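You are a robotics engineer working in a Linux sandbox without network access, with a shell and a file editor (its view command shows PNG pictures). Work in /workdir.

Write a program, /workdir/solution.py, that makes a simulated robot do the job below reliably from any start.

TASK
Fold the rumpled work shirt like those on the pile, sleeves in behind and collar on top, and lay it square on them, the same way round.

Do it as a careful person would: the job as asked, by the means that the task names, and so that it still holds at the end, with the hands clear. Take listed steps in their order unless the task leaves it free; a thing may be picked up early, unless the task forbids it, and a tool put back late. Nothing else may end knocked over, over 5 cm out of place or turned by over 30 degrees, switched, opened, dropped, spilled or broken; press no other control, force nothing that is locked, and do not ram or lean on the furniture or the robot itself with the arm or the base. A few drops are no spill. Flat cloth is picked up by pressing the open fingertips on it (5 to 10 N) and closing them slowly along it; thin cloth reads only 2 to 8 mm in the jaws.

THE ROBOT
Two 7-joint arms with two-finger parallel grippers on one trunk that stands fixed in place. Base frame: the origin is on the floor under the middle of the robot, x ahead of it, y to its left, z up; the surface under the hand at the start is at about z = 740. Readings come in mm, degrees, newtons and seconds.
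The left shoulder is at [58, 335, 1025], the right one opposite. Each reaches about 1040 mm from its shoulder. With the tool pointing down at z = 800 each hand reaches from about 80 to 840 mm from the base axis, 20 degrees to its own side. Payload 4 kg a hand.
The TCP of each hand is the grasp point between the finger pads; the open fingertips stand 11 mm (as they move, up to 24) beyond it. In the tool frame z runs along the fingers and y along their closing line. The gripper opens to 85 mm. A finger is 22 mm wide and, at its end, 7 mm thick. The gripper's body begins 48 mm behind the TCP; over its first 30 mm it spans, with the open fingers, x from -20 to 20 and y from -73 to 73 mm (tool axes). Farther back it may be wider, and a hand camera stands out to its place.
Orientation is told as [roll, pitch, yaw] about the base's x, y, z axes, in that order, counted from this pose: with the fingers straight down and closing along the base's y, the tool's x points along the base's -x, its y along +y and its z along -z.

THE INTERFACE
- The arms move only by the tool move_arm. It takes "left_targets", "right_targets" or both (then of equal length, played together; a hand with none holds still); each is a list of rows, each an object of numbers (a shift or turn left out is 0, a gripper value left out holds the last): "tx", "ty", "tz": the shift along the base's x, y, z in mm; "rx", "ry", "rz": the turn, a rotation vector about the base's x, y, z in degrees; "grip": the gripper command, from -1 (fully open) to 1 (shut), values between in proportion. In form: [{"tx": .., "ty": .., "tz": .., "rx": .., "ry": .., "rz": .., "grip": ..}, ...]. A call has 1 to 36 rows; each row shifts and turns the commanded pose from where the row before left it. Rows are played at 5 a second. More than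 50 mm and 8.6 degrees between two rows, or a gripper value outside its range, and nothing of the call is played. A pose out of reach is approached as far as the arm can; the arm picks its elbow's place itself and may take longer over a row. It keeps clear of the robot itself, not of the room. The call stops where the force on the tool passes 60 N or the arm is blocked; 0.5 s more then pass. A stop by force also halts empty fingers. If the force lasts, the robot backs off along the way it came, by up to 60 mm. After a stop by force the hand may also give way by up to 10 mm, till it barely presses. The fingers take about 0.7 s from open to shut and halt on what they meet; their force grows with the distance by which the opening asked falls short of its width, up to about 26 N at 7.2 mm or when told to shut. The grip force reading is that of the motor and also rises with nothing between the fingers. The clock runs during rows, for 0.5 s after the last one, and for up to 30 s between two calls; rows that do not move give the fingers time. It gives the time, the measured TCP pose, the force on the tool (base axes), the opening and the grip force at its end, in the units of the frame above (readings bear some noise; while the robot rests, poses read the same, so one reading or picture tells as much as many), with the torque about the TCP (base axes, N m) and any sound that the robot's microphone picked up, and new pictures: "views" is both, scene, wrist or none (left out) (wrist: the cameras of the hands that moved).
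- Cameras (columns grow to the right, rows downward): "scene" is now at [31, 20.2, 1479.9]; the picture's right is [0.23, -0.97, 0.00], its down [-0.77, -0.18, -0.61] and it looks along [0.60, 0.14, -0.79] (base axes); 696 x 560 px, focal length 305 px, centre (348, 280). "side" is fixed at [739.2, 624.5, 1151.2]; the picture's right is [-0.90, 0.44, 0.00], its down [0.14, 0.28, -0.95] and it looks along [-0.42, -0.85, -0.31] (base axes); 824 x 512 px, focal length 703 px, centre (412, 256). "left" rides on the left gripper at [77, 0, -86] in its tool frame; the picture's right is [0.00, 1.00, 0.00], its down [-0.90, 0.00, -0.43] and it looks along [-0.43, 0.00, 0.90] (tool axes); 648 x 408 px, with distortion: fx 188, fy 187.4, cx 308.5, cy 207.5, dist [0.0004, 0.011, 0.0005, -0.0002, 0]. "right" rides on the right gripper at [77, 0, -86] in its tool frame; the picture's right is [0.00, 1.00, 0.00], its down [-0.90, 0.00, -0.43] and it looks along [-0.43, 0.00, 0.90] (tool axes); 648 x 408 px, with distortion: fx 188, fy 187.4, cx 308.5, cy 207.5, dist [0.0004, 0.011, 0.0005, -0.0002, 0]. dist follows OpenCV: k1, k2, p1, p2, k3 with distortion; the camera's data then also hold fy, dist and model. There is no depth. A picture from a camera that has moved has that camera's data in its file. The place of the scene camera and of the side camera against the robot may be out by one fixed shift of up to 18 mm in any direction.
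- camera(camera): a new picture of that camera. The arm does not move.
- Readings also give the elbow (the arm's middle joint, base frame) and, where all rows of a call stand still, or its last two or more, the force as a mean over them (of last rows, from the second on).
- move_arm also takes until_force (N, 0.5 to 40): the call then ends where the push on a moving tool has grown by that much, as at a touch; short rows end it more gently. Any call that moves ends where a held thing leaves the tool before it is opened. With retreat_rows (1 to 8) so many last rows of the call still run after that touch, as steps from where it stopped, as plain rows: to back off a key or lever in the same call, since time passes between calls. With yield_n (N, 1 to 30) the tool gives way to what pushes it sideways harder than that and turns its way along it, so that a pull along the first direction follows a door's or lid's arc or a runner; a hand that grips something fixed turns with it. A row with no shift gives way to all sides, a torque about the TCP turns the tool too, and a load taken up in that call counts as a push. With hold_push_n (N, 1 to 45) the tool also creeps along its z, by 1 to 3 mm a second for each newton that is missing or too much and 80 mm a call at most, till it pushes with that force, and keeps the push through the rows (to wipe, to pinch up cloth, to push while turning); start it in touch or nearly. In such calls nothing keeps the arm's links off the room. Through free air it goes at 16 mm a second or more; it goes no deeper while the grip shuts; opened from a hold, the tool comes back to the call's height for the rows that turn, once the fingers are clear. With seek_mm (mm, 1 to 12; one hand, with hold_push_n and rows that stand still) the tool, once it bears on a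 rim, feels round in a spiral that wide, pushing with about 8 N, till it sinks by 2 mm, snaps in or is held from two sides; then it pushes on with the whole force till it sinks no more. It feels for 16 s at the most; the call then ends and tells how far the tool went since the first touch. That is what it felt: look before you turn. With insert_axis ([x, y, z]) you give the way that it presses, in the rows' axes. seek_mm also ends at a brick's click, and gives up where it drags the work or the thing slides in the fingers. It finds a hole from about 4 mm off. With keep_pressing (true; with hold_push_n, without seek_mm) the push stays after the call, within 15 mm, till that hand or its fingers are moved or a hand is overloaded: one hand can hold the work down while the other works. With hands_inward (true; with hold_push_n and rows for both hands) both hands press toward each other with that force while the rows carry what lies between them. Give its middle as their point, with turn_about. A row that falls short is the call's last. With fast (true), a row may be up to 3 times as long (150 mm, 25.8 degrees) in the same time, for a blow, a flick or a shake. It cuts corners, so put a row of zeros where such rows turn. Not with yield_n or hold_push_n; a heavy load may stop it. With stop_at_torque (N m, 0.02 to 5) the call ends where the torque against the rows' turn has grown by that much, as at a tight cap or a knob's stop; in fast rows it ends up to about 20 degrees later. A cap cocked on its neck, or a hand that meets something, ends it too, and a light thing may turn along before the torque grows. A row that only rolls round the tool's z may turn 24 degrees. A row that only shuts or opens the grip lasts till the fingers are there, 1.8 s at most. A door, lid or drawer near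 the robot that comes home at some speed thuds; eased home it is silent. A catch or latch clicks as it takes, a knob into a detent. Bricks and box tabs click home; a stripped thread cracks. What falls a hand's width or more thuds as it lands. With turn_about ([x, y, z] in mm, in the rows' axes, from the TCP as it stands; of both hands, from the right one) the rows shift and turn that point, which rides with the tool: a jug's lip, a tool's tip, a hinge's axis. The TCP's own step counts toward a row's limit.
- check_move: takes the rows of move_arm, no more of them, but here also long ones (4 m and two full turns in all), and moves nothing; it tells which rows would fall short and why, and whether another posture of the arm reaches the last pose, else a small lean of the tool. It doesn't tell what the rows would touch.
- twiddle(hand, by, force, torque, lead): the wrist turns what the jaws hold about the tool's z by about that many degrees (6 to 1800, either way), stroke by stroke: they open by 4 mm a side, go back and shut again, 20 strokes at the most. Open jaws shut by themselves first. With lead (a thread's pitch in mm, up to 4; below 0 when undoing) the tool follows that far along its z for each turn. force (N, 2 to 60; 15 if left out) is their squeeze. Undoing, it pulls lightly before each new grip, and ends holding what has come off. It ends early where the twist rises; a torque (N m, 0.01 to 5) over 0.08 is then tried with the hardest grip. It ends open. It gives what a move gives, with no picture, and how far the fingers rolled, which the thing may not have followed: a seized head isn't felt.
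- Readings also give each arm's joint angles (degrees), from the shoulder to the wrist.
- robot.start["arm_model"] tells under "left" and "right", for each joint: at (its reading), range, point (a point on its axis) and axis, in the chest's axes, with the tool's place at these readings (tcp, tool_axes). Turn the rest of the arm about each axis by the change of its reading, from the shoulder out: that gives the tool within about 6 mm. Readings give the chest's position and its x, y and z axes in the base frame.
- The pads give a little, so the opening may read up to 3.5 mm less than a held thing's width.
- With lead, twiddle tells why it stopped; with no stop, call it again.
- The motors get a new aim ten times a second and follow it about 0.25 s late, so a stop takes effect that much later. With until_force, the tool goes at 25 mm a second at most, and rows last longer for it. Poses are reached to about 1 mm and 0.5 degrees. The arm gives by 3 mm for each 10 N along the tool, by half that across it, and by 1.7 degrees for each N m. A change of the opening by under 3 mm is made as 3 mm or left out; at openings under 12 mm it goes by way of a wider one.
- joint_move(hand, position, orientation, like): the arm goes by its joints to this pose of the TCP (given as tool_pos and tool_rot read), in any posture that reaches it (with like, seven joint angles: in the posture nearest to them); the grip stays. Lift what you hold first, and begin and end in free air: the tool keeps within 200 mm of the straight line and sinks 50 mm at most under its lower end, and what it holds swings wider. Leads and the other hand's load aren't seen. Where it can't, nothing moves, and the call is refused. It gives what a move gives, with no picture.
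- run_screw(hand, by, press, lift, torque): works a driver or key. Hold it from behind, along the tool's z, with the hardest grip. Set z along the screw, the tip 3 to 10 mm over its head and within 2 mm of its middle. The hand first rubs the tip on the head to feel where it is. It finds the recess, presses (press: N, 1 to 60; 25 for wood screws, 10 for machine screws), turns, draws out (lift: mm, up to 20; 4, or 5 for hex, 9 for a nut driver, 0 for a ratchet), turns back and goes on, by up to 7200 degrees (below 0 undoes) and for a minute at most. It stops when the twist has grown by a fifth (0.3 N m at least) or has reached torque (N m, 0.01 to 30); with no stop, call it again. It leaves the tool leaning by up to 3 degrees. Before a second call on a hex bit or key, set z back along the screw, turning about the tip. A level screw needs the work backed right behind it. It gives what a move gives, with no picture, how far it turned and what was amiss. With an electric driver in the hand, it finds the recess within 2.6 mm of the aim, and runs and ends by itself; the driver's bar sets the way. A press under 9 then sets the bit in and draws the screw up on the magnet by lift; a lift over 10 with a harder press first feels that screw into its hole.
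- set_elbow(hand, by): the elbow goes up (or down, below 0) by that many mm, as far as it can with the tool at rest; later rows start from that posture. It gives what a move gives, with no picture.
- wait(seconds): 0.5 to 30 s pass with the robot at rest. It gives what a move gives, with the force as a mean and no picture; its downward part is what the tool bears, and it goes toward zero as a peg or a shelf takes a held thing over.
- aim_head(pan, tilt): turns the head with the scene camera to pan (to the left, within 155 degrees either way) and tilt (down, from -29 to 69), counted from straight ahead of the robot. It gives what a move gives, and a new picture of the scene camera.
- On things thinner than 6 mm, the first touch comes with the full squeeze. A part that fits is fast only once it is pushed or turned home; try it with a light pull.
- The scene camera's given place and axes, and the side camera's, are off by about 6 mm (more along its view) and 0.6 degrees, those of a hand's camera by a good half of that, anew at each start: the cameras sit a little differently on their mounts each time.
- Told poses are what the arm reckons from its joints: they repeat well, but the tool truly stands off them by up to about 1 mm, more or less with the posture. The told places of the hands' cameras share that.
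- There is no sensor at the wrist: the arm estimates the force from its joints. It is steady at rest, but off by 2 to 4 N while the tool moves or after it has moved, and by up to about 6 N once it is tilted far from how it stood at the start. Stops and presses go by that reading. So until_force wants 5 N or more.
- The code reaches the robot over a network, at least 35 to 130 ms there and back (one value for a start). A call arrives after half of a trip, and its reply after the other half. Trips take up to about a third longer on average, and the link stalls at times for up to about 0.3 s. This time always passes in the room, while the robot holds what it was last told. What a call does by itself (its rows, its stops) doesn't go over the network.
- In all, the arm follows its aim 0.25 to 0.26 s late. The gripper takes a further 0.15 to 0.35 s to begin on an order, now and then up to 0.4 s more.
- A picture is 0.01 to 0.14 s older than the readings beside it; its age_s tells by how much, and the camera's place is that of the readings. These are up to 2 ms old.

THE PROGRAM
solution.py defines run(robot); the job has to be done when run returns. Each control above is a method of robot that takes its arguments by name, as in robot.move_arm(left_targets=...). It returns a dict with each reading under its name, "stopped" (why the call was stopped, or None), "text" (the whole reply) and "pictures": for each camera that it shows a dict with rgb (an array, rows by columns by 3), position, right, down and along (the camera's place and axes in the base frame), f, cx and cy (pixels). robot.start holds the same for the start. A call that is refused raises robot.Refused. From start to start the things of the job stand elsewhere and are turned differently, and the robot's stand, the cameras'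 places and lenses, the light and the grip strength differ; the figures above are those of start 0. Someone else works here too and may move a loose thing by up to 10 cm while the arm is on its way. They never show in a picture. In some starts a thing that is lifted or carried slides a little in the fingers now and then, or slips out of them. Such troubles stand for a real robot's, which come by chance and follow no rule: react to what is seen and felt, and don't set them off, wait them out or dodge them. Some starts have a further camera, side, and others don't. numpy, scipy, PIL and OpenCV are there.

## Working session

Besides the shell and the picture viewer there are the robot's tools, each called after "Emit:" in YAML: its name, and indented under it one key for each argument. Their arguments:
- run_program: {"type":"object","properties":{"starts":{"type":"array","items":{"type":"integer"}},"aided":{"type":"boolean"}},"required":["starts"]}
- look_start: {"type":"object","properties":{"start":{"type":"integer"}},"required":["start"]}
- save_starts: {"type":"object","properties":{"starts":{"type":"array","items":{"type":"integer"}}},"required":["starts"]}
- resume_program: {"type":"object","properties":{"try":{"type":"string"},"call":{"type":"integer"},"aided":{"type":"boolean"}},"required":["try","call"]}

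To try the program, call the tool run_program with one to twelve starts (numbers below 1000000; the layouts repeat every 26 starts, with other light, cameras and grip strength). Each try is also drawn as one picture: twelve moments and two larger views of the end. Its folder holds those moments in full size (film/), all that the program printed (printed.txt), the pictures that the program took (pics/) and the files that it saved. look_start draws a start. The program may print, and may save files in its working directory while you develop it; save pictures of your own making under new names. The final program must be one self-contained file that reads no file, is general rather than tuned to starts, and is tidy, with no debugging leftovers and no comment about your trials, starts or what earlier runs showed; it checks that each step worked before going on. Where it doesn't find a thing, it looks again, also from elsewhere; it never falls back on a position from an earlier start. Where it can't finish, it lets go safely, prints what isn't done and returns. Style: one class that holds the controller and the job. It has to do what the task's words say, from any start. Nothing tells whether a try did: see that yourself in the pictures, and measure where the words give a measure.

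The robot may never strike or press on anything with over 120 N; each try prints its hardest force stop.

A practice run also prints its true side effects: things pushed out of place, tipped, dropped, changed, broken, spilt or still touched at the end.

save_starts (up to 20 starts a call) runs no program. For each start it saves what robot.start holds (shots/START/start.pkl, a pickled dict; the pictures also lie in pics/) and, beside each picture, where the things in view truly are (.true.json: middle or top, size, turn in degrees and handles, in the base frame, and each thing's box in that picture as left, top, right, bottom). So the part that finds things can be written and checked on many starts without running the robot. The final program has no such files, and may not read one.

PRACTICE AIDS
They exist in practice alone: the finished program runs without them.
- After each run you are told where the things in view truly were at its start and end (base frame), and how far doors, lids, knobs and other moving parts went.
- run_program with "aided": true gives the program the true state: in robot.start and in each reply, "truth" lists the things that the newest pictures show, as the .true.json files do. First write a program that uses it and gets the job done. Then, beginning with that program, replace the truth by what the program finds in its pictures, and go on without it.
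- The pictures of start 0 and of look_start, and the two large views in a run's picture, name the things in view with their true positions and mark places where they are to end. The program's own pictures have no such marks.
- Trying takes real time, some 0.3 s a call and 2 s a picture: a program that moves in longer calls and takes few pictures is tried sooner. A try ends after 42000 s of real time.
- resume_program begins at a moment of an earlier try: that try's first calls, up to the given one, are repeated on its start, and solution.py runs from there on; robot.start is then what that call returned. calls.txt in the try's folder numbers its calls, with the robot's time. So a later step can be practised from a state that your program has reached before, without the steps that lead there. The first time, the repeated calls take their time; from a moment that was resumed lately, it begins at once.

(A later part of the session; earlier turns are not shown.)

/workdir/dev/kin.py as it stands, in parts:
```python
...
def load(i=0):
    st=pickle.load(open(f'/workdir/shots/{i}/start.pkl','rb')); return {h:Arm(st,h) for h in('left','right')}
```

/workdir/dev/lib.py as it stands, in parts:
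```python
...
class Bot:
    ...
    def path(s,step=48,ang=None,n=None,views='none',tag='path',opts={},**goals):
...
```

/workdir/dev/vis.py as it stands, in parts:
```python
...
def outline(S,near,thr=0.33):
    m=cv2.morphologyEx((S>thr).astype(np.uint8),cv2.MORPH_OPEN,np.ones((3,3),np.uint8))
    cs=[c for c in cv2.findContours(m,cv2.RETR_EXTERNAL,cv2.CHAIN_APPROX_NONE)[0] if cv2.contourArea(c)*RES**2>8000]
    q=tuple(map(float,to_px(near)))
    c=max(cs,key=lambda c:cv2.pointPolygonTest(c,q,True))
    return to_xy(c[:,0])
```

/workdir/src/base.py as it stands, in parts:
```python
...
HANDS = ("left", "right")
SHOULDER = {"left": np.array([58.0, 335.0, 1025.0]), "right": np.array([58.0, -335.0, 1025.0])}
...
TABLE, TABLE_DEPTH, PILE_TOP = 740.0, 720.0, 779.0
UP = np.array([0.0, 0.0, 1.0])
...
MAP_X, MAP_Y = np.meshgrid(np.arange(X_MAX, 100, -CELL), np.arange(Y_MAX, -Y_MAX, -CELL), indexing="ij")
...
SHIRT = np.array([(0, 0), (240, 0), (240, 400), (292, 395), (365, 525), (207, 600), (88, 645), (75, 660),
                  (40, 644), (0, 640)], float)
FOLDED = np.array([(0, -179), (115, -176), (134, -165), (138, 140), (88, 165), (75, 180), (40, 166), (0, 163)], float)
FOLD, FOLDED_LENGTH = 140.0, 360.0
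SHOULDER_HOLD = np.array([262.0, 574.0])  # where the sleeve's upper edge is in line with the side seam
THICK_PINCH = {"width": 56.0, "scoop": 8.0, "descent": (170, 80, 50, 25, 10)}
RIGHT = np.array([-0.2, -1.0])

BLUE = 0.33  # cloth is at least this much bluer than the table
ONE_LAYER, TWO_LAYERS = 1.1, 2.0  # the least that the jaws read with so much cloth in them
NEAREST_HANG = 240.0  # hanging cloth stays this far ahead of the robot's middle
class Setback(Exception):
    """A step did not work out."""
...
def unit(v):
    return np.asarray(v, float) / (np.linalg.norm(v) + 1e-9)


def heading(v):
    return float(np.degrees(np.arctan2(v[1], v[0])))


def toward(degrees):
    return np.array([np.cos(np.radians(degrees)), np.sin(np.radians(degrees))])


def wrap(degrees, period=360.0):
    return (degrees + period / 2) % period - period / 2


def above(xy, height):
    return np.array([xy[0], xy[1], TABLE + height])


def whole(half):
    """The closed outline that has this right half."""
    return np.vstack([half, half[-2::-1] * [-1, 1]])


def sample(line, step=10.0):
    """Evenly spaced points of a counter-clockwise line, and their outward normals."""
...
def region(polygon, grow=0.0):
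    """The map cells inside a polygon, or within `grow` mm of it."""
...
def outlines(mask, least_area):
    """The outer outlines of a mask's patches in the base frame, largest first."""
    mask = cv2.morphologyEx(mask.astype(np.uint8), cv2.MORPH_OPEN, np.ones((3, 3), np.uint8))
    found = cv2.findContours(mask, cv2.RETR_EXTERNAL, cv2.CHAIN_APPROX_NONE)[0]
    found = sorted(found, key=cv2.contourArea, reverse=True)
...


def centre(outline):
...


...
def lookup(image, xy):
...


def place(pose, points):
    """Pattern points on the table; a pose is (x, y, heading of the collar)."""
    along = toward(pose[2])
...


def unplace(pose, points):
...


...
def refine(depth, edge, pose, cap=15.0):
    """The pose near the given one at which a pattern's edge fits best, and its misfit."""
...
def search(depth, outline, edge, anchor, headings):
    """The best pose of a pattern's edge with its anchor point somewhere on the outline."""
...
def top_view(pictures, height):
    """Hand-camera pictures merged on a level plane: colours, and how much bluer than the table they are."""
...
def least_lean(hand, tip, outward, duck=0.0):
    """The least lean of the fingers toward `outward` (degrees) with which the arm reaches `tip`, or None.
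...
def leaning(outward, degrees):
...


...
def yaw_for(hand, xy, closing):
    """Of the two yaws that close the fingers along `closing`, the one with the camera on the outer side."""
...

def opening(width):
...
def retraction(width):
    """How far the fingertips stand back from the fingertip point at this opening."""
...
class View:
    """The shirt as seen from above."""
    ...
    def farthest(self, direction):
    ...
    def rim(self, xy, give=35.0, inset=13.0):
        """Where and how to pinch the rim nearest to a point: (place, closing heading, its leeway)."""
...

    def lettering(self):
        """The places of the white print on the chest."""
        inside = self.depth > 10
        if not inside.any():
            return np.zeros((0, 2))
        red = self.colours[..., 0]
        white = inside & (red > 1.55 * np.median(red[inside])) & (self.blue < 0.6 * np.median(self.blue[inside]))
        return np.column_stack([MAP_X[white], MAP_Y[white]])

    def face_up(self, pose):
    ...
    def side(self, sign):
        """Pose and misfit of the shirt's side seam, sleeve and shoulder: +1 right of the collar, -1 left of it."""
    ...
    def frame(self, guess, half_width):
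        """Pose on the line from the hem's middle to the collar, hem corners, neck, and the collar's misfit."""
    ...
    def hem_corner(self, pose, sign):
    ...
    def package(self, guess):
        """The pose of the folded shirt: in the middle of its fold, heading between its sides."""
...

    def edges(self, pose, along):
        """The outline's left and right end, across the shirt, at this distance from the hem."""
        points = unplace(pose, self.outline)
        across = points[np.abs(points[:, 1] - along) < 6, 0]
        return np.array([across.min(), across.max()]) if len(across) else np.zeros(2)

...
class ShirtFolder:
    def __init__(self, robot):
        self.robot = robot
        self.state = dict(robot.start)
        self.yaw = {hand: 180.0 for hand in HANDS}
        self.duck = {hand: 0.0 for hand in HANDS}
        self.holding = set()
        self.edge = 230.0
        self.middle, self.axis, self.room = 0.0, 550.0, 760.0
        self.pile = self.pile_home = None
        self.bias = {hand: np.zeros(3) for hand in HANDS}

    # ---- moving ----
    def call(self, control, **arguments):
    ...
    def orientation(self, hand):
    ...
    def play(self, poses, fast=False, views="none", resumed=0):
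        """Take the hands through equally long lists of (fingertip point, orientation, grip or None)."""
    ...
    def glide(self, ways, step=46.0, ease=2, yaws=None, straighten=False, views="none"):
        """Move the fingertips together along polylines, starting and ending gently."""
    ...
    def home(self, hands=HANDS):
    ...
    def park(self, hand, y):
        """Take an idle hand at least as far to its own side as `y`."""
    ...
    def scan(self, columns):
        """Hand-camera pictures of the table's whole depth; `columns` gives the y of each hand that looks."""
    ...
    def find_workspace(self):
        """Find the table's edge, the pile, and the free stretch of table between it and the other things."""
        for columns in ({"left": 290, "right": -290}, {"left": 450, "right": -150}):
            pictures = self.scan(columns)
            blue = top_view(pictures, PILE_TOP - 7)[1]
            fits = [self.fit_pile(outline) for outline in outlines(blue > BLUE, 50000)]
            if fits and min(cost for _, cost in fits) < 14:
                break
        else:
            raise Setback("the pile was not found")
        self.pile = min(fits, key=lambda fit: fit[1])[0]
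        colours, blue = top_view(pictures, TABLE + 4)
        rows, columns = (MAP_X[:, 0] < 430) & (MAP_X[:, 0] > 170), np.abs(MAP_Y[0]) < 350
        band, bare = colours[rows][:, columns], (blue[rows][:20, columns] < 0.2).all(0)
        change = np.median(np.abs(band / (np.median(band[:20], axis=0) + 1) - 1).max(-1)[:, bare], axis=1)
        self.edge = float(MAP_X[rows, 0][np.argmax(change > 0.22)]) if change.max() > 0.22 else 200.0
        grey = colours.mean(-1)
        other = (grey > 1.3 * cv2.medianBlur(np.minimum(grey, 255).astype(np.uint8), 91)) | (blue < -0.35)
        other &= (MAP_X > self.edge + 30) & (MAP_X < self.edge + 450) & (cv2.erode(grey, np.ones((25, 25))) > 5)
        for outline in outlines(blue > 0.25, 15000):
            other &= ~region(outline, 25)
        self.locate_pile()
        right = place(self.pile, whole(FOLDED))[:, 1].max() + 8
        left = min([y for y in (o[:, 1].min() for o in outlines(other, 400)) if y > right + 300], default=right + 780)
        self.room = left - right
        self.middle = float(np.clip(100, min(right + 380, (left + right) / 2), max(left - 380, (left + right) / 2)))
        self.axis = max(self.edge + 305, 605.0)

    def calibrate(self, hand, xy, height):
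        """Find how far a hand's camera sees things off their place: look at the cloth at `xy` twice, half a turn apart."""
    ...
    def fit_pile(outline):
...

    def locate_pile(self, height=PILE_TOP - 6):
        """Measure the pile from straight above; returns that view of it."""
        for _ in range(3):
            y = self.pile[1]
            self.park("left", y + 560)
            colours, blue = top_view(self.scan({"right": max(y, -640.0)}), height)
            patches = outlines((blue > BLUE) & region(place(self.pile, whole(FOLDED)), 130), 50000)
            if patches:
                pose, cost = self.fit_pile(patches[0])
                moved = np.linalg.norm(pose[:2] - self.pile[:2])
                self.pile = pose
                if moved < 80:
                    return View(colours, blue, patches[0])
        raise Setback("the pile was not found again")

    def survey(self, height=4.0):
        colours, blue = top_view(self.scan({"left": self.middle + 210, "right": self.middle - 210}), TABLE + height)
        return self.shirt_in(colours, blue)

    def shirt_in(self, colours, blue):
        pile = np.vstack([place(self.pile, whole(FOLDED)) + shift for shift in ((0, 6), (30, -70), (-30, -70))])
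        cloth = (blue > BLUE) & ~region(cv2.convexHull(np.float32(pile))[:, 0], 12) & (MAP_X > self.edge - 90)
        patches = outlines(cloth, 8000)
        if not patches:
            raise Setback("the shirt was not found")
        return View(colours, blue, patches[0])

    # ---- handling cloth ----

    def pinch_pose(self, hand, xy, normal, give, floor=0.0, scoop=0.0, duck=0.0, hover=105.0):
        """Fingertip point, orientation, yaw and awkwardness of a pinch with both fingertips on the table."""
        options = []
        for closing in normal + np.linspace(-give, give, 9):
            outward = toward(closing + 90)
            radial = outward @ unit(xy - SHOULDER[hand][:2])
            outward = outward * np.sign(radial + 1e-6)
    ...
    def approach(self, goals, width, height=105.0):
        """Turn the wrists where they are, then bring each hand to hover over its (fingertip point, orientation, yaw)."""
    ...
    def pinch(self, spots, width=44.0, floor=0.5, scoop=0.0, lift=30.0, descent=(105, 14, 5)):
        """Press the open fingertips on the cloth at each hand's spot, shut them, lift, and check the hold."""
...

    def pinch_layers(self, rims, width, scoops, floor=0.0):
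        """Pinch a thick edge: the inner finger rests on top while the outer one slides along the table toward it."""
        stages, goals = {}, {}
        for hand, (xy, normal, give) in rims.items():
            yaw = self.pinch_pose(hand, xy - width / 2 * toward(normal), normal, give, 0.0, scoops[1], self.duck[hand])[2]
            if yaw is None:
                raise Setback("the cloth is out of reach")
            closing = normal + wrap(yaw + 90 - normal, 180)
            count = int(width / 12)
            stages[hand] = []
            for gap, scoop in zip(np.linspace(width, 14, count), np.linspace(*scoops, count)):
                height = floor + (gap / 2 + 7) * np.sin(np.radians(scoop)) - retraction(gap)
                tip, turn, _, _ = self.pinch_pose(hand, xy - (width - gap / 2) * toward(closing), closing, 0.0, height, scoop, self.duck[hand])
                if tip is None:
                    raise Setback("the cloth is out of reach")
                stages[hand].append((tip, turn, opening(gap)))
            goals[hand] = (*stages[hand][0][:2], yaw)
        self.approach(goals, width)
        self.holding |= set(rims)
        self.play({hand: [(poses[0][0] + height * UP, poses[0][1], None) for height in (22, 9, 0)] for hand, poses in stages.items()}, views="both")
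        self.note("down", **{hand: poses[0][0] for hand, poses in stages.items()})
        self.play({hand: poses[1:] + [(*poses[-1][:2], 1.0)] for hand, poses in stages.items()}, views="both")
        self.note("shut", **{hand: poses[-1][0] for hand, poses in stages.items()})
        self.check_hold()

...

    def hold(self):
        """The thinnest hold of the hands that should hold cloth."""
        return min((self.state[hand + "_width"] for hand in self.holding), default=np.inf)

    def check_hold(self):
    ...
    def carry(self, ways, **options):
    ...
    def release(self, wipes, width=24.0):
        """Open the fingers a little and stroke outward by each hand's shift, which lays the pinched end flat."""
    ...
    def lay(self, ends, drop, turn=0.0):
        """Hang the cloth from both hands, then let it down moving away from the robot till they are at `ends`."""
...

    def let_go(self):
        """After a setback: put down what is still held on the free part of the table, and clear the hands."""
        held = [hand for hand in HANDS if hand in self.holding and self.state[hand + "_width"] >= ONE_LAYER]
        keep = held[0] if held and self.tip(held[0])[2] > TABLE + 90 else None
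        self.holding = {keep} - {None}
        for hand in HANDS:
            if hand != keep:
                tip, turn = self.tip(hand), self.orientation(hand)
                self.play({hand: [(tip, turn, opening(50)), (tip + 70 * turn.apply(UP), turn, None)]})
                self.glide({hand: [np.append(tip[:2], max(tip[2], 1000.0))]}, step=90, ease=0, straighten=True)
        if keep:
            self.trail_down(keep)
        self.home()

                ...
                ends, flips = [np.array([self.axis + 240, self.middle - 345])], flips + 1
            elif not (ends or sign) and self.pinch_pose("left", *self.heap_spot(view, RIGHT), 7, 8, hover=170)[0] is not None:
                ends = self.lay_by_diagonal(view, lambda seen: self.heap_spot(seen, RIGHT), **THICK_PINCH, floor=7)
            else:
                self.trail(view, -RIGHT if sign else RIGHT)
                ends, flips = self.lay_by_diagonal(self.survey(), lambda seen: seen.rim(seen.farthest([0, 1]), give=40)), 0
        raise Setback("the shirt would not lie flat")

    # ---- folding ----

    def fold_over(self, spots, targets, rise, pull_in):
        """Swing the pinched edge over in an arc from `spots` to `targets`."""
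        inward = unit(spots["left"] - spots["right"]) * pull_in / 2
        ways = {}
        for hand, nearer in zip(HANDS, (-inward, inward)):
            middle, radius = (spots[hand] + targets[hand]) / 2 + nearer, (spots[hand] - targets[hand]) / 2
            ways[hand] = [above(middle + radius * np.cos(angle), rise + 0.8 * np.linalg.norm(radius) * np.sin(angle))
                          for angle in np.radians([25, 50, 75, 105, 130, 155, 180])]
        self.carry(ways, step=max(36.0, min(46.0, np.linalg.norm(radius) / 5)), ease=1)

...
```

View /workdir/view/z.png

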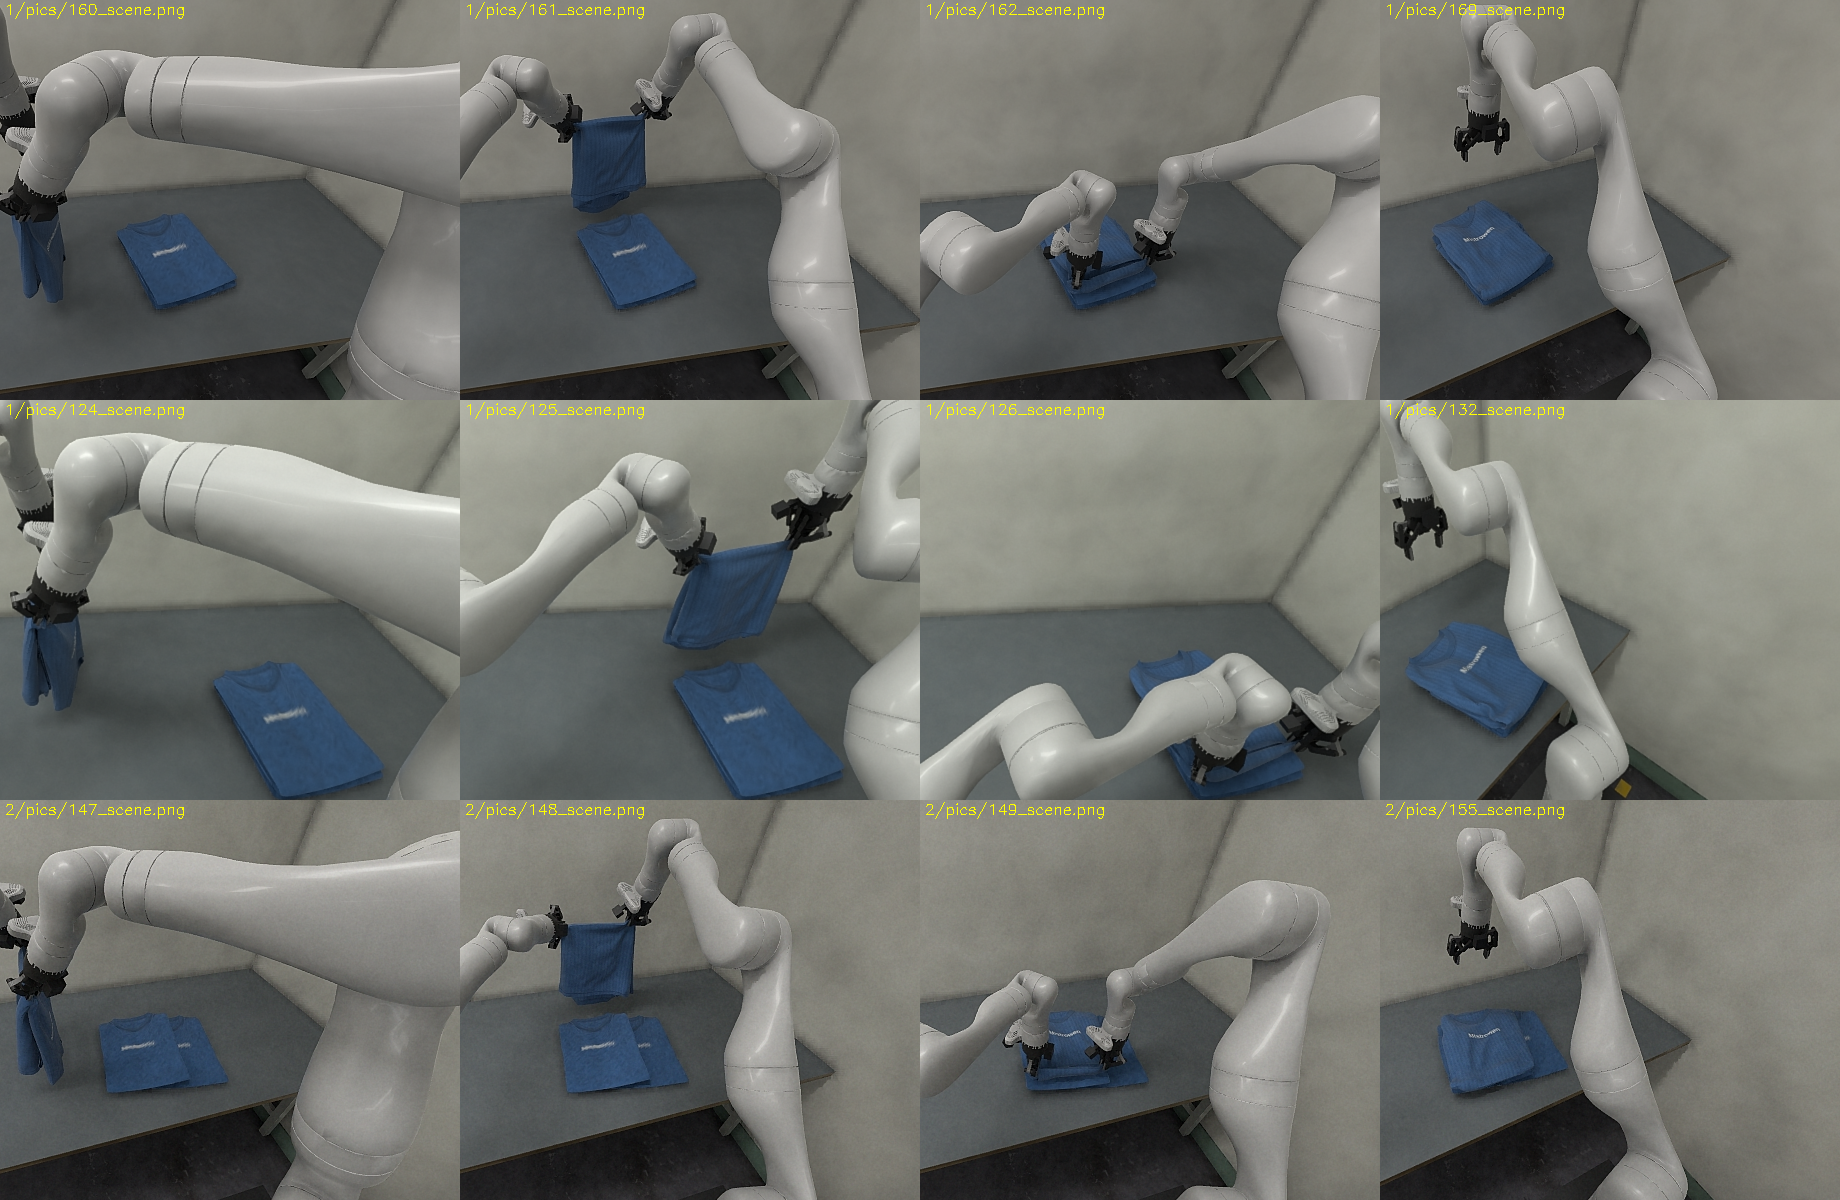

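```bash
cd /workdir; cp src/base.py dev/base_016.py; python3 - <<'E'
s=open('src/base.py').read()
def rep(a,b,n=1):
    global s
    assert s.count(a)==n,(a,s.count(a)); s=s.replace(a,b)
def between(a,b,new):
    global s
    i=s.index(a); j=s.index(b,i) if b else len(s); s=s[:i]+new+s[j:]

rep('''FOLD, FOLDED_LENGTH = 140.0, 360.0
''','''FOLD, FOLDED_LENGTH = 140.0, 360.0  # half the width of a folded shirt, and its length
TOLERANCE = 25.0
''')
rep('''THICK_PINCH = {"width": 56.0, "scoop": 8.0, "descent": (170, 80, 50, 25, 10)}
RIGHT = np.array([-0.2, -1.0])
''','''HEAP_PINCH = {"width": 56.0, "scoop": 8.0, "descent": (170, 80, 50, 25, 10)}
RIGHT, LEFT, NEAR = np.array([-0.2, -1.0]), np.array([-0.2, 1.0]), np.array([-1.0, 0.4])
ATTEMPTS, MOST_LAYS = 4, 18
''')
rep('''ONE_LAYER, TWO_LAYERS = 1.1, 2.0  # the least''','''ONE_LAYER, TWO_LAYERS, ALL_LAYERS = 1.1, 2.0, 5.0  # the least''')

rep('''    def lettering(self):''','''    def follow(self, before, pose, guess, up_to=np.inf):
        """The new pose of what lay at `pose` in an earlier view, by its outline left of `up_to` mm across."""
        points, normals = sample(unplace(pose, before.outline[::-8]))
        unchanged = points[:, 0] < up_to
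        return refine(self.depth, (points[unchanged], normals[unchanged]), guess)[0]

    def lettering(self):''')

rep('''        self.pile = self.pile_home = None
''','''        self.pile = self.pile_home = None
        self.lays, self.on_pile, self.strict = 0, False, True
''')

between('''    def locate_pile(self''','''    def survey(self''','''    def pile_edge(self):
        """The y of the pile's leftmost point."""
        return place(self.pile, whole(FOLDED))[:, 1].max()

    def view_pile(self, height):
        """The pile, with whatever cloth touches it, seen from straight above."""
        self.park("left", self.pile[1] + 560)
        for shift in (0, 100, -100):
            colours, blue = top_view(self.scan({"right": max(self.pile[1] + shift, -640.0)}), height)
            patches = outlines((blue > BLUE) & region(place(self.pile, whole(FOLDED)), 220), 50000)
            if patches:
                return View(colours, blue, min(patches, key=lambda patch: np.linalg.norm(centre(patch) - self.pile[:2])))
        raise Setback("the pile was not found again")

    def locate_pile(self):
        """Measure the bare pile; returns its view."""
        for _ in range(3):
            view, before = self.view_pile(PILE_TOP - 6), self.pile
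            self.pile = self.fit_pile(view.outline)[0]
            if np.linalg.norm(self.pile[:2] - before[:2]) < 80:
                break
        return view

''')
rep('''        right = place(self.pile, whole(FOLDED))[:, 1].max() + 8
''','''        right = self.pile_edge() + 8
''')
rep("self.axis = max(self.edge + 305, 605.0)","self.axis = max(self.edge + 305, 595.0)")

between('''    def survey(self''','''    # ---- handling cloth''','''    def survey(self, height=4.0):
        """Look for the shirt on the free part of the table, then more widely."""
        for spread in (210, 340):
            columns = {"left": min(self.middle + spread, 720.0), "right": self.middle - spread}
            view = self.shirt_in(*top_view(self.scan(columns), TABLE + height))
            if view:
                return view
        raise Setback("the shirt was not found")

    def shirt_in(self, colours, blue):
        """The view of the largest patch of cloth beside the pile, or None."""
        pile = np.vstack([place(self.pile, whole(FOLDED)) + shift for shift in ((0, 6), (30, -70), (-30, -70))])
        cloth = (blue > BLUE) & ~region(cv2.convexHull(np.float32(pile))[:, 0], 12) & (MAP_X > self.edge - 90)
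        patches = outlines(cloth, 8000)
        return View(colours, blue, patches[0]) if patches else None

''')

between('''    def pinch_layers(self''','''    def hold(self''','''    def pinch_layers(self, rims, width=50.0, floor=0.0):
        """Pinch a thick edge: the inner finger rests on top while the outer one slides along the table toward it."""
        stages, goals, count = {}, {}, int(width / 12)
        for hand, (xy, normal, give) in rims.items():
            yaw = self.pinch_pose(hand, xy - width / 2 * toward(normal), normal, give, floor, 24.0, self.duck[hand])[2]
            if yaw is None:
                raise Setback("the cloth is out of reach")
            closing = normal + wrap(yaw + 90 - normal, 180)
            stages[hand] = []
            for gap, scoop in zip(np.linspace(width, 14, count), np.linspace(10, 24, count)):
                height = floor + (gap / 2 + 7) * np.sin(np.radians(scoop)) - retraction(gap)
                middle = xy - (width - gap / 2) * toward(closing)
                tip, turn, _, _ = self.pinch_pose(hand, middle, closing, 0.0, height, scoop, self.duck[hand])
                if tip is None:
                    raise Setback("the cloth is out of reach")
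                stages[hand].append((tip, turn, opening(gap)))
            goals[hand] = (*stages[hand][0][:2], yaw)
        self.approach(goals, width)
        self.holding |= set(rims)
        self.play({hand: [(poses[0][0] + height * UP, poses[0][1], None) for height in (22, 9, 0)]
                   for hand, poses in stages.items()})
        self.play({hand: poses[1:] + [(*poses[-1][:2], 1.0)] for hand, poses in stages.items()})
        self.check_hold()

    def take(self, view, choose, least=TWO_LAYERS, pinch=None, width=44.0, floor=0.5, **how):
        """Pinch the spots that `choose` finds in a view; after a poor hold, look again and open wider.

        Returns the places that are held and the view in which they were found.
        """
        for attempt in range(3):
            spots = choose(view)
            try:
                (pinch or self.pinch)(spots, width + 12 * (attempt > 0), min(floor, 2.0) if attempt else floor, **how)
                if self.hold() >= least or attempt == 2:
                    return {hand: spot[0] for hand, spot in spots.items()}, view
            except Slip:
                pass
            self.glide({hand: [above(self.tip(hand)[:2], 12)] for hand in spots}, ease=0)
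            self.release({hand: 35 * toward(spot[1]) for hand, spot in spots.items()}, width=30)
            before, view = view, self.survey()
            if np.linalg.norm(centre(view.outline) - centre(before.outline)) > 30:
                raise Setback("the shirt was moved")
        raise Setback("the cloth could not be pinched")

''')

between('''    def let_go(self''','''    # ---- folding''','''    def put_down(self, hand):
        """Let the shirt down from one hand on the free part of the table."""
        x, y = self.edge + 250, max(min(self.middle, 250.0), self.pile_edge() + 220)
        self.park(*(("right", y - 330) if hand == "left" else ("left", y + 330)))
        self.carry({hand: [above((x, y), 740)]}, step=80, ease=3, yaws={hand: 180.0}, straighten=True)
        self.carry({hand: [above((x, y + 50), 70)]}, step=60, ease=1)
        self.release({hand: np.array([0.0, 10.0])}, width=70)

    def let_go(self):
        """After a setback: put down what is still held up, and clear the hands."""
        held = [hand for hand in HANDS if hand in self.holding and self.state[hand + "_width"] >= ONE_LAYER
                and self.tip(hand)[2] > PILE_TOP + 60]
        self.holding = set(held[:1])
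        for hand in HANDS:
            if hand not in self.holding:
                tip = self.tip(hand)
                self.play({hand: [(tip, self.orientation(hand), opening(50))]})
                if tip[2] < 950:
                    back = np.append(30 * unit(SHOULDER[hand][:2] - tip[:2]), 0)
                    self.glide({hand: [tip + 60 * UP, tip + back + 200 * UP]}, step=70, ease=0, straighten=True)
        for hand in held[:1]:
            self.put_down(hand)
        self.home()

    # ---- spreading the shirt out ----

    def lay_by_diagonal(self, view, direction, floor):
        """Hang the shirt from its outermost spot in a direction, take its lowest corner too, and lay it out.

        Returns the two places at which it was let go.
        """
        def choose(seen):
            outermost = seen.farthest(direction)
            return seen.rim(outermost, give=40) if direction is NEAR else seen.rim(outermost, give=55, inset=28)

        x, y = self.edge + 210, min(self.middle - 170, 170.0)
        if self.pinch_pose("left", *choose(view), floor, 8, hover=170)[0] is None:
            self.park("left", choose(view)[0][1] + 330)
            self.take(view, lambda seen: {"right": choose(seen)}, ONE_LAYER, floor=2.0, **HEAP_PINCH)
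            self.put_down("right")
            return []
        self.park("right", min(y - 260, choose(view)[0][1] - 340))
        self.take(view, lambda seen: {"left": choose(seen)}, ONE_LAYER, floor=floor, **({} if direction is NEAR else HEAP_PINCH))
        self.park("right", y - 260)
        self.carry({"left": [above((x, y), 860)]}, step=90, ease=3, yaws={"left": 180.0})
        lookout = [x - 20, y - 200, 1030]
        self.carry({"left": [above((x, y + 10), 770), above((x, y + 380), 420)], "right": [self.tip("right"), lookout]},
                   step=60, ease=1, yaws={"right": 180.0})
        tail = self.pinch_tail(lookout)
        half = min(y + 780 - tail[1], 720.0, self.room - 70) / 2
        far = min(self.edge + 530, 850.0)
        ends = {"left": np.array([far, self.middle + half - 10]), "right": np.array([far, self.middle - half - 10])}
        self.lay(ends, 530)
        return list(ends.values())

    def pinch_tail(self, lookout):
        """Pinch with the right hand the end of the shirt that trails on the table from the left; returns its place."""
        for attempt in range(4):
            view = self.shirt_in(*top_view([self.call("camera", camera="right")["pictures"]["right"]], TABLE + 4))
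            spot = view and view.rim(view.farthest([0, -1]), give=40, inset=13 + 6 * attempt)
            if not spot or spot[0][1] > self.tip("left")[1] - 130:
                self.carry({"left": [self.tip("left") + [0, 90, -90]]}, ease=1)
                continue
            try:
                self.pinch({"right": spot}, min(44 + 14 * attempt, 72))
                return spot[0]
            except Slip:
                self.holding.discard("right")
                self.check_hold()
                self.play({"right": [(self.tip("right"), self.orientation("right"), -1.0)]})
                self.glide({"right": [lookout]}, step=90, ease=0, yaws={"right": 180.0})
        raise Setback("the lowest corner could not be pinched")

    def lay_by_side(self, view, pose, sign, lies_open):
        """Take one side by its shoulder and hem corner, and lay the shirt along the table with that side farthest."""
        def choose(seen):
            return {"left": seen.rim(place(pose, SHOULDER_HOLD * [sign, 1]), give=30),
                    "right": seen.rim(seen.hem_corner(pose, sign), give=40)}

        held, _ = self.take(view, choose)
        between = held["left"] - held["right"]
        span = np.clip(np.linalg.norm(between) + 2, 530, 580) if lies_open else 540.0
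        hem = self.middle - 330
        ends = {"left": np.array([self.axis + 208, hem + span]), "right": np.array([self.axis + 208, hem])}
        self.lay(ends, SHIRT[:, 0].max() + SHOULDER_HOLD[0] - 10, turn=wrap(90 - heading(between)) / 2)
        return [ends["right"] + [30, -15]]

    def open_pose(self, view):
        """The shirt's pose if it lies open with its collar to the left, else None; and its flaws, under 1 if flat."""
        points, normals = sample(whole(SHIRT))
        body = np.abs(points[:, 0]) < 241
        guess = search(view.depth, view.outline, (points[body], normals[body]), np.zeros(2), range(66, 120, 6))[0]
        pose, corners, neck, cost = view.frame(guess, 200)
        length, skew = np.linalg.norm(neck[:2] - pose[:2]), abs(wrap(neck[2] - pose[2]))
        slant = abs(wrap(heading(corners[-1] - corners[1]) - 90 - pose[2]))
        width = min(np.ptp(view.edges(pose, along)) for along in (40, 200, 330))
        creases = view.creases(pose, FOLD, 30, 600)
        self.note("flat?", pose=pose, collar=cost, length=length, skew=skew, hem=slant, width=width, up=view.face_up(pose), creases=creases)
        if cost > 7 or not 590 < length < 690 or max(skew, slant) > 16 or width < 385:
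            return None, np.inf
        return pose, max(cost / 6, abs(length - 650) / 30, skew / 9, slant / 8, (470 - width) / 40, creases / 0.055)

    def clear_side(self, view, ends):
        """Sign and pose of a side that shows from its hem corner to its shoulder, with the collar to the left."""
        sides = []
        for sign in (1, -1):
            pose, cost = view.side(sign)
            expected = any(np.linalg.norm(place(pose, (240 * sign, 0)) - end) < 130 for end in ends)
            self.note("side", sign=sign, pose=pose, cost=cost, expected=expected, up=view.face_up(pose))
            if cost < (18 if expected else 9.5) and 20 < wrap(pose[2]) < 160:
                sides.append((cost, sign, pose))
        return min(sides, key=lambda side: side[0], default=(0, 0, None))[1:]

    def spread(self):
        """Lay the shirt flat and face down along the table; returns its view and pose."""
        ends, flips, misses = [], 0, 0
        while True:
            view = self.survey()
            pose, flaws = self.open_pose(view)
            lies_open = pose is not None
            if lies_open and not view.face_up(pose) and flaws < max(1, flips / 3):
                return view, pose
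            if self.lays >= MOST_LAYS:
                raise Setback("the shirt would not lie flat")
            self.lays += 1
            sign, pose = (-1, pose) if lies_open else self.clear_side(view, ends)
            try:
                if sign and misses < 2 and (lies_open or flips < 3):
                    ends, flips = self.lay_by_side(view, pose, sign, lies_open), flips + 1
                else:
                    direction, floor = (NEAR, 0.5) if ends else (RIGHT, 7.0) if self.lays == 1 else (LEFT, 2.0)
                    ends, flips = self.lay_by_diagonal(view, direction, floor), 0
                misses = 0
            except Setback as setback:
                print(f"Spreading the shirt again: {setback}.")
                self.let_go()
                ends, misses = [], misses + 1

''')

between('''    def fold_over(self''',None,'''    def check(self, faults):
        """Raise the first of the named faults that is present; the last attempt goes on regardless."""
        present = [name for name, found in faults.items() if found]
        if present and self.strict:
            raise Setback(present[0])
        return present

    def fold_over(self, spots, targets):
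        """Swing the pinched edge over in an arc from `spots` to `targets`."""
        inward = 5 * unit(spots["left"] - spots["right"])
        ways = {}
        for hand, nearer in zip(HANDS, (-inward, inward)):
            middle, radius = (spots[hand] + targets[hand]) / 2 + nearer, (spots[hand] - targets[hand]) / 2
            ways[hand] = [above(middle + radius * np.cos(angle), 14 + 0.8 * np.linalg.norm(radius) * np.sin(angle))
                          for angle in np.radians([25, 50, 75, 105, 130, 155, 180])]
        self.carry(ways, step=36.0, ease=1)

    def fold_side(self, view, pose, sign, lines):
        """Fold the far (+1) or the near (-1) side with its sleeve onto the back; returns the new view and pose.

        `lines` tells for each hand how far from the middle line the fold is to lie at its end.
        """
        def choose(seen):
            if sign > 0:
                shoulder = seen.rim(place(pose, (268, 590)), give=55)
            else:
                out = np.clip(place(pose, (0, 560))[0] - self.edge - 18, 265, 295)
                shoulder = seen.rim(place(pose, (-out, np.interp(out, SHIRT[5:3:-1, 0], SHIRT[5:3:-1, 1]))), give=30)
            return {"left": shoulder, "right": seen.rim(seen.hem_corner(pose, sign), give=40)}

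        held, seen = self.take(view, choose, lift=15)
        pose = seen.follow(view, pose, pose)
        slack = {"left": 54, "right": 24} if sign > 0 else {"left": 68, "right": 30}
        self.fold_over(held, {hand: place(pose, unplace(pose, xy) * [-1, 1] + [sign * (2 * lines[hand] + slack[hand]), 0])
                              for hand, xy in held.items()})
        self.release({hand: place((0, 0, pose[2]), (-wipe * sign, 0)) for hand, wipe in (("left", 36), ("right", 50))})
        view = self.survey(7)
        pose = view.follow(seen, pose, pose, 90.0) if sign > 0 else pose
        self.note("sides", held=[unplace(pose, xy) for xy in held.values()], pose=pose, edges=[view.edges(pose, a) for a in (40, 150, 300, 450, 570)], neck=unplace(pose, view.frame(pose, 120)[2][:2]))
        return view, pose

    def fold_sides(self, view, pose):
        """Fold both sides in; the second fold makes up in part for where the first has come to lie."""
        view, pose = self.fold_side(view, pose, 1, {hand: FOLD for hand in HANDS})
        far = {hand: np.mean([view.edges(pose, along)[1] for along in stations])
               for hand, stations in (("left", (430, 490, 550)), ("right", (50, 130, 210)))}
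        self.check({"the first side is not folded straight": max(abs(edge - FOLD) for edge in far.values()) > 32})
        view, pose = self.fold_side(view, pose, -1, {hand: FOLD - np.clip((edge - FOLD) / 2, -12, 12) for hand, edge in far.items()})
        widths = [np.ptp(view.edges(pose, along)) for along in range(60, 541, 40)]
        self.check({"the sides are not folded straight": max(abs(np.mean(widths) - 2 * FOLD) / 30, np.ptp(widths) / 55) > 1})
        return view, pose

    def far_and_near(self, spots):
        """Share out two spots that lie one behind the other; the near hand ducks under the far one's arm."""
        spots = sorted(spots, key=lambda spot: -spot[0][0])
        far, near = min((HANDS, HANDS[::-1]), key=lambda hands: max(
            self.pinch_pose(hand, *spot, 3.0)[3] for hand, spot in zip(hands, spots)) + 8 * (hands[0] == "right"))
        self.duck[near] = 1.0
        return dict(zip((far, near), spots))

    def fold_hem(self, view, pose):
        """Roll the hem over onto the shoulders; returns the package's view and pose."""
        def choose(seen):
            return self.far_and_near([(place(pose, (across, seen.ends(pose, across)[0] + 14)), pose[2] + 180, 45.0)
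                                      for across in seen.edges(pose, 40) + (26, -26)])

        pose = view.frame(pose, 120)[0]
        held, view = self.take(view, choose, floor=2.0, scoop=4, lift=20)
        pose, _, neck, _ = view.frame(pose, 120)
        length, way = np.linalg.norm(neck[:2] - pose[:2]), toward(pose[2])
        drag = place(pose, (0, 620))[1] - max(300.0, self.pile_edge() + 375)
        if drag > 40:
            self.carry({hand: [above(xy + 8 * way, 70), above(xy + (12 - drag) * way, 70)] for hand, xy in held.items()}, ease=1)
            pose, held = np.append(pose[:2] - drag * way, pose[2]), {hand: xy - drag * way for hand, xy in held.items()}
        reach = 2 * (length - FOLDED_LENGTH) - 26
        stations = ((30, 75), (110, 85), (reach - 150, 85), (reach - 40, 46), (reach, 28))
        self.carry({hand: [above(xy + ahead * way, height) for ahead, height in stations] for hand, xy in held.items()}, ease=1)
        self.release({hand: 54 * way for hand in HANDS})
        view = self.survey(12)
        pose = view.package(pose)
        self.check_package(view, pose)
        return view, pose

    def check_package(self, view, pose):
        edges = np.array([view.edges(pose, along) for along in range(30, 271, 10)])
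        width, length = np.median(np.ptp(edges, axis=1)), view.length(pose)
        neck = view.frame(np.append(place(pose, (0, length - 670)), pose[2]), 120)[2]
        self.note("package", pose=pose, edges=edges[::4], ends=[view.ends(pose, a) for a in (-115, -75, 0, 75, 115)], neck=unplace(pose, neck[:2]))
        print(f"The folded shirt measures {width:.0f} by {length:.0f} mm.")
        self.check({"the folded shirt is not of the pile's size": max(abs(width - 2 * FOLD), abs(length - FOLDED_LENGTH)) > TOLERANCE,
                    "something sticks out of the folded shirt": np.abs(edges).max() > width / 2 + 20,
                    "the collar is not in the middle": abs(unplace(pose, neck[:2])[0]) > TOLERANCE})

    # ---- stacking ----

    def slide_pile(self, target):
        """Push the pile sideways to the pose `target` with the right hand's spread fingertips, low on its side."""
        way = target[:2] - self.pile[:2]
        across = place((0, 0, self.pile[2]), (1, 0))
        normal = heading(across * np.sign(way @ across))
        slant = np.clip(wrap(heading(way) - normal), -28, 28)
        push = toward(normal + slant)
        contact = self.pile[:2] - push * (FOLD + 9) / np.cos(np.radians(slant))
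        distance = way @ push
        yaw = yaw_for("right", contact + way / 2, self.pile[2])

        def low(mark, height=0.0):
            xy, turn = contact + mark * push, (target[2] - self.pile[2]) * np.clip(2 * mark / distance, 0, 1)
            for skew in range(0, 50, 5):
                tilt = least_lean("right", above(xy, 60 * (mark < 0)), toward(self.pile[2] + turn - 90 + skew))
                if tilt is not None and tilt < 30:
                    break
            else:
                raise Setback("the pile's side is out of reach")
            lean = max(15.0 * (way[1] < 0), tilt) if tilt > -1 else tilt
            turn = leaning(toward(self.pile[2] + turn - 90 + skew), lean) * Rotation.from_euler("z", yaw + turn, degrees=True)
            return above(xy, height + 2.5 + np.abs(turn.as_matrix()[2, :2]) @ [11, 39] - retraction(64)), turn, opening(64)

        self.approach({"right": (*low(-45)[:2], yaw)}, 64)
        self.play({"right": [low(-45, 40), low(-45, 12), low(-45)]})
        self.note("down", plan=low(-45)[0], off=self.tip("right") - low(-45)[0])
        self.play({"right": [low(-35), low(-25)]})
        self.note("down", plan=low(-25)[0], off=self.tip("right") - low(-25)[0])
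        if self.tip("right")[2] > low(-25)[0][2] + 5:
            raise Setback("the fingers did not get down beside the pile")
        marks = np.append([-15, -5, 5, 17], np.linspace(32, max(distance - 10, 32), 2 + int(distance / 26)))
        self.play({"right": [low(mark) for mark in marks[marks < distance]]
                   + [low(distance), low(distance - 15), low(distance - 40, 5), low(distance - 40, 150)]})
        self.yaw["right"] += target[2] - self.pile[2]
        self.pile = np.append(self.pile[:2] + distance * push, target[2])

    def square_pile(self):
        """Measure the pile, and push its top shirt back if a push has slid it along the one below."""
        for _ in range(3):
            left, right = self.locate_pile().edges(self.pile, 0)
            self.note("pile width", edges=[left, right])
            if right - left < 2 * FOLD + 25:
                return
            self.pile[:2] = place(self.pile, (left + FOLD, 0))
            self.slide_pile(np.append(place(self.pile, (right - left - 2 * FOLD + 15, 0)), self.pile[2]))
        raise Setback("the pile is not square")

    def fetch_pile(self, view):
        """Slide the pile toward the folded shirt if the left hand could not otherwise reach over it."""
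        self.locate_pile()
        for attempt in range(3):
            corners = place(self.pile, [(-115, 205), (-115, -180)]) - SHOULDER["left"][:2]
            wanted = max(-y - np.sqrt(max(reach ** 2 - x ** 2, 0)) for (x, y), reach in zip(corners, (930, 860)))
            distance = min(wanted, view.outline[:, 1].min() - self.pile_edge() - 70)
            if distance < (50 if attempt else 30):
                return
            if self.pile_home is None:
                self.pile_home = self.pile.copy()
            self.slide_pile(self.pile + [0, distance, 0])
            self.square_pile()
        raise Setback("the pile could not be brought within reach")

    def return_pile(self):
        """Push the pile back to where it stood."""
        for attempt in range(4):
            if self.pile_home is None or abs(self.pile_home[1] - self.pile[1]) < 18:
                return
            if attempt < 3:
                before, pose = self.view_pile(PILE_TOP + 5), self.pile
                self.slide_pile(self.pile_home)
                self.pile = self.view_pile(PILE_TOP + 5).follow(before, pose, self.pile)
                self.note("returned", pose=self.pile, home=self.pile_home)
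        raise Setback("the pile is not back in its place")

    def stack(self, view, pose):
        """Lift the package by its fold, turn it, and lay it on the pile collar first, toward the robot."""
        def choose(seen):
            self.duck["right"] = 1.6
            spots = zip(HANDS, seen.edges(pose, 45)[::-1] + (-32, 32))
            return {hand: (place(pose, (across, seen.ends(pose, across)[0] - 7)), pose[2] + 180, 20.0) for hand, across in spots}

        _, view = self.take(view, choose, ALL_LAYERS, self.pinch_layers, width=50.0, floor=0.0)
        pose = view.package(np.append(place(pose, (0, -40)), pose[2]))
        across = {hand: unplace(pose, self.tip(hand)[:2])[0] for hand in HANDS}
        bite = np.mean([unplace(pose, self.tip(hand)[:2])[1] for hand in HANDS])
        hang, lift = view.length(pose) - 45, PILE_TOP - TABLE
        last = 38 - view.length(pose) / 2
        self.note("stack", pose=pose, held=[unplace(pose, self.tip(hand)[:2]) for hand in HANDS], hang=hang)
        self.carry({hand: [above(place(pose, (across[hand], bite + ahead * hang)), rise * hang + 15)
                           for ahead, rise in ((0, 0.1), (0.15, 0.5), (0.3, 0.9), (0.2, 1.15))] for hand in HANDS}, step=38)
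        self.on_pile = True
        origin, start = place(pose, (0, bite + 0.2 * hang)), place(self.pile, (0, last + hang + 25))
        turn = wrap(self.pile[2] + 180 - pose[2])
        yaws = {}
        for hand in HANDS:
            neutral = heading(self.pile[:2] - SHOULDER[hand][:2]) + 180
            yaws[hand] = np.clip(self.yaw[hand] + turn, neutral - 115, neutral + 115)
        route = [(*(origin + (start - origin) * done), pose[2] + turn * done) for done in np.linspace(0.2, 1, 5)]
        self.carry({hand: [above(place(stop, (across[hand], 0)), hang + lift + 35) for stop in route] for hand in HANDS},
                   yaws=yaws, step=38, ease=5, straighten=True)
        stations = ((hang + 25, hang), (hang - 25, hang - 40), (90, 70), (35, 30), (0, 20))
        self.carry({hand: [above(place(self.pile, (-across[hand], last + ahead)), lift + height) for ahead, height in stations]
                    for hand in HANDS}, step=36)
        self.release({hand: place((0, 0, self.pile[2]), (0, -36)) for hand in HANDS}, width=40)

    def check_stack(self):
        """Check that the shirt lies on the pile, print up and within its edges; returns the faults."""
        view = self.view_pile(PILE_TOP + 10)
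        overhang = (np.abs(unplace(self.pile, view.outline)).max(0) - (FOLD, FOLDED_LENGTH / 2)).max()
        lettering = unplace(self.pile, view.lettering())
        offset, slant = np.inf, np.inf
        if len(lettering) > 40:
            offset, slant = lettering.mean(0)[0], np.degrees(np.arctan(np.polyfit(*lettering.T, 1)[0]))
        self.note("placed", edges=[view.edges(self.pile, a) for a in (-150, -75, 0, 60, 120)], ends=[view.ends(self.pile, a) for a in (-115, -75, 0, 75, 115)], print=lettering.mean(0) if len(lettering) else 0, slant=slant, creases=view.creases(self.pile, 110, -150, 90))
        print(f"On the pile it overhangs by {overhang:.0f} mm, and its print is {abs(offset):.0f} mm off the middle.")
        return self.check({"the shirt overhangs the pile": overhang > TOLERANCE + 5,
                           "the shirt does not lie square on the pile": abs(offset) > TOLERANCE + 5 or abs(slant) > 15})

    def clear_pile(self):
        """Take the shirt off the pile if it touches it, and put it down on the free part of the table."""
        for angle in (20, 110, -130, -30, 160):
            beside = self.shirt_in(*top_view(self.scan({"left": self.middle + 210, "right": self.middle - 210}), TABLE + 4))
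            if beside and beside.outline[:, 1].min() > self.pile_edge() + 35:
                self.on_pile = False
                return
            view = self.view_pile(PILE_TOP)
            spot = view.rim(view.farthest(toward(self.pile[2] + angle)), give=55, inset=24)
            raised = (np.abs(unplace(self.pile, spot[0])) < (FOLD + 40, FOLDED_LENGTH / 2 + 40)).all()
            try:
                self.pinch({"right": spot}, floor=2.0 + raised * (PILE_TOP - TABLE), lift=120, **HEAP_PINCH)
                self.put_down("right")
            except Setback:
                self.let_go()
        raise Setback("the shirt could not be taken off the pile")

    # ---- the job ----

    def prepare(self):
        self.home()
        self.find_workspace()
        self.calibrate("right", self.pile[:2], PILE_TOP - 6)
        heap = centre(self.survey(30).outline)
        self.park("right", heap[1] - 450)
        self.calibrate("left", heap, TABLE + 30)

    def start_over(self):
        self.let_go()
        if self.on_pile:
            self.clear_pile()
        self.locate_pile()
        self.return_pile()

    def fold_and_stack(self):
        """Returns what is amiss with the shirt on the pile."""
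        view, pose = self.fold_hem(*self.fold_sides(*self.spread()))
        self.fetch_pile(view)
        self.stack(view, pose)
        return self.check_stack()

    def run(self):
        troubles = (Setback, self.robot.Refused)
        undone, prepared = [], False
        for attempt in range(ATTEMPTS):
            self.strict = attempt < ATTEMPTS - 1 and self.lays < MOST_LAYS - 5
            try:
                if prepared:
                    self.start_over()
                else:
                    self.prepare()
                    prepared = True
                undone = self.fold_and_stack()
                break
            except troubles as trouble:
                print(f"Attempt {attempt + 1} did not work out: {trouble}.")
                undone = [f"the shirt is not folded and stacked ({trouble})"]
        for step in (self.let_go, self.return_pile, self.home):
            try:
                step()
            except troubles as trouble:
                undone.append(str(trouble))
        print("Not done: " + "; ".join(undone) + "." if undone else "The shirt lies folded on the pile.")

    def note(self, what, **facts):
        pass


def run(robot):
    ShirtFolder(robot).run()
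''')
rep('''    def edges(self, pose, along):''','''    def length(self, pose):
        """From the fold of the folded shirt to the tips of its collar."""
        return max(self.ends(pose, across)[1] for across in range(-90, 91, 15))

    def edges(self, pose, along):''')
open('src/base.py','w').write(s)
E
python3 - <<'E'
import sys,pickle; sys.path.insert(0,'/workdir/src')
from base import *
def V(r,n):
    d=np.load(f'/workdir/runs/{r}/view{n:03d}.npz'); return View(d['c'].astype(np.float32),d['b'].astype(np.float32),d['o'])
for r,a,b,c,d,pose in (('016_start1',70,80,93,116,(585,-315,85)),('016_start11',65,74,74,91,(590,-276,88.8)),('016_start22',78,85,85,104,(651,-372,86.8))):
    A,B,C,D=[V(r,n) for n in (a,b,c,d)]; pose=np.array(pose,float)
    p,n=sample(unplace(pose,A.outline[::-8])); print('outward',np.mean(lookup(A.depth,place(pose,p+6*n))), 'self',(A.follow(A,pose,pose)-pose).round(1))
    p1=B.follow(A,pose,pose,90); print((p1-pose).round(1),(C.follow(B,p1,p1)-pose).round(1))
    S=ShirtFolder.__new__(ShirtFolder); S.strict=False; S.note=lambda w,**k:print(w,{a:np.round(b).tolist() for a,b in k.items()})
    pk=D.package(pose); S.check_package(D,pk); print(D.package(np.append(place(pk,(0,-40)),pk[2]))-pk)
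E
```

```text
outward 7.75528 self [ 8.6 -8.2  0.1]
[12.8  1.   0.8] [11.5  9.4 -0.1]
package {'pose': [602.0, -9.0, 87.0], 'edges': [[-134.0, 135.0], [-134.0, 133.0], [-132.0, 133.0], [-132.0, 131.0], [-128.0, 128.0], [-124.0, 124.0], [-122.0, 122.0]], 'ends': [[3.0, 291.0], [-1.0, 368.0], [-3.0, 347.0], [3.0, 360.0], [7.0, 321.0]], 'neck': [6.0, 346.0]}
The folded shirt measures 262 by 370 mm.
[0.00023904 0.00752245 0.13312682]
outward 7.6849303 self [10.4 -7.6  0.4]
[-0.2  7.7  0.7] [ 8.5 -0.   0.7]
package {'pose': [591.0, -5.0, 88.0], 'edges': [[-140.0, 142.0], [-142.0, 141.0], [-143.0, 141.0], [-140.0, 141.0], [-139.0, 139.0], [-136.0, 138.0], [-131.0, 133.0]], 'ends': [[0.0, 304.0], [-1.0, 364.0], [-3.0, 351.0], [3.0, 364.0], [7.0, 343.0]], 'neck': [3.0, 349.0]}
The folded shirt measures 280 by 364 mm.
[ 0.02662749 -0.00087724 -0.00320594]
outward 7.789944 self [ 8.5 -8.2  0.1]
[0. 8. 0.] [9.6 9.6 0. ]
package {'pose': [678.0, -66.0, 89.0], 'edges': [[-142.0, 146.0], [-144.0, 144.0], [-145.0, 143.0], [-143.0, 141.0], [-142.0, 139.0], [-138.0, 138.0], [-134.0, 136.0]], 'ends': [[3.0, 349.0], [1.0, 367.0], [-2.0, 348.0], [1.0, 357.0], [3.0, 333.0]], 'neck': [4.0, 345.0]}
The folded shirt measures 284 by 367 mm.
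[ 0.38930422 -0.63380587  0.36094546]
```

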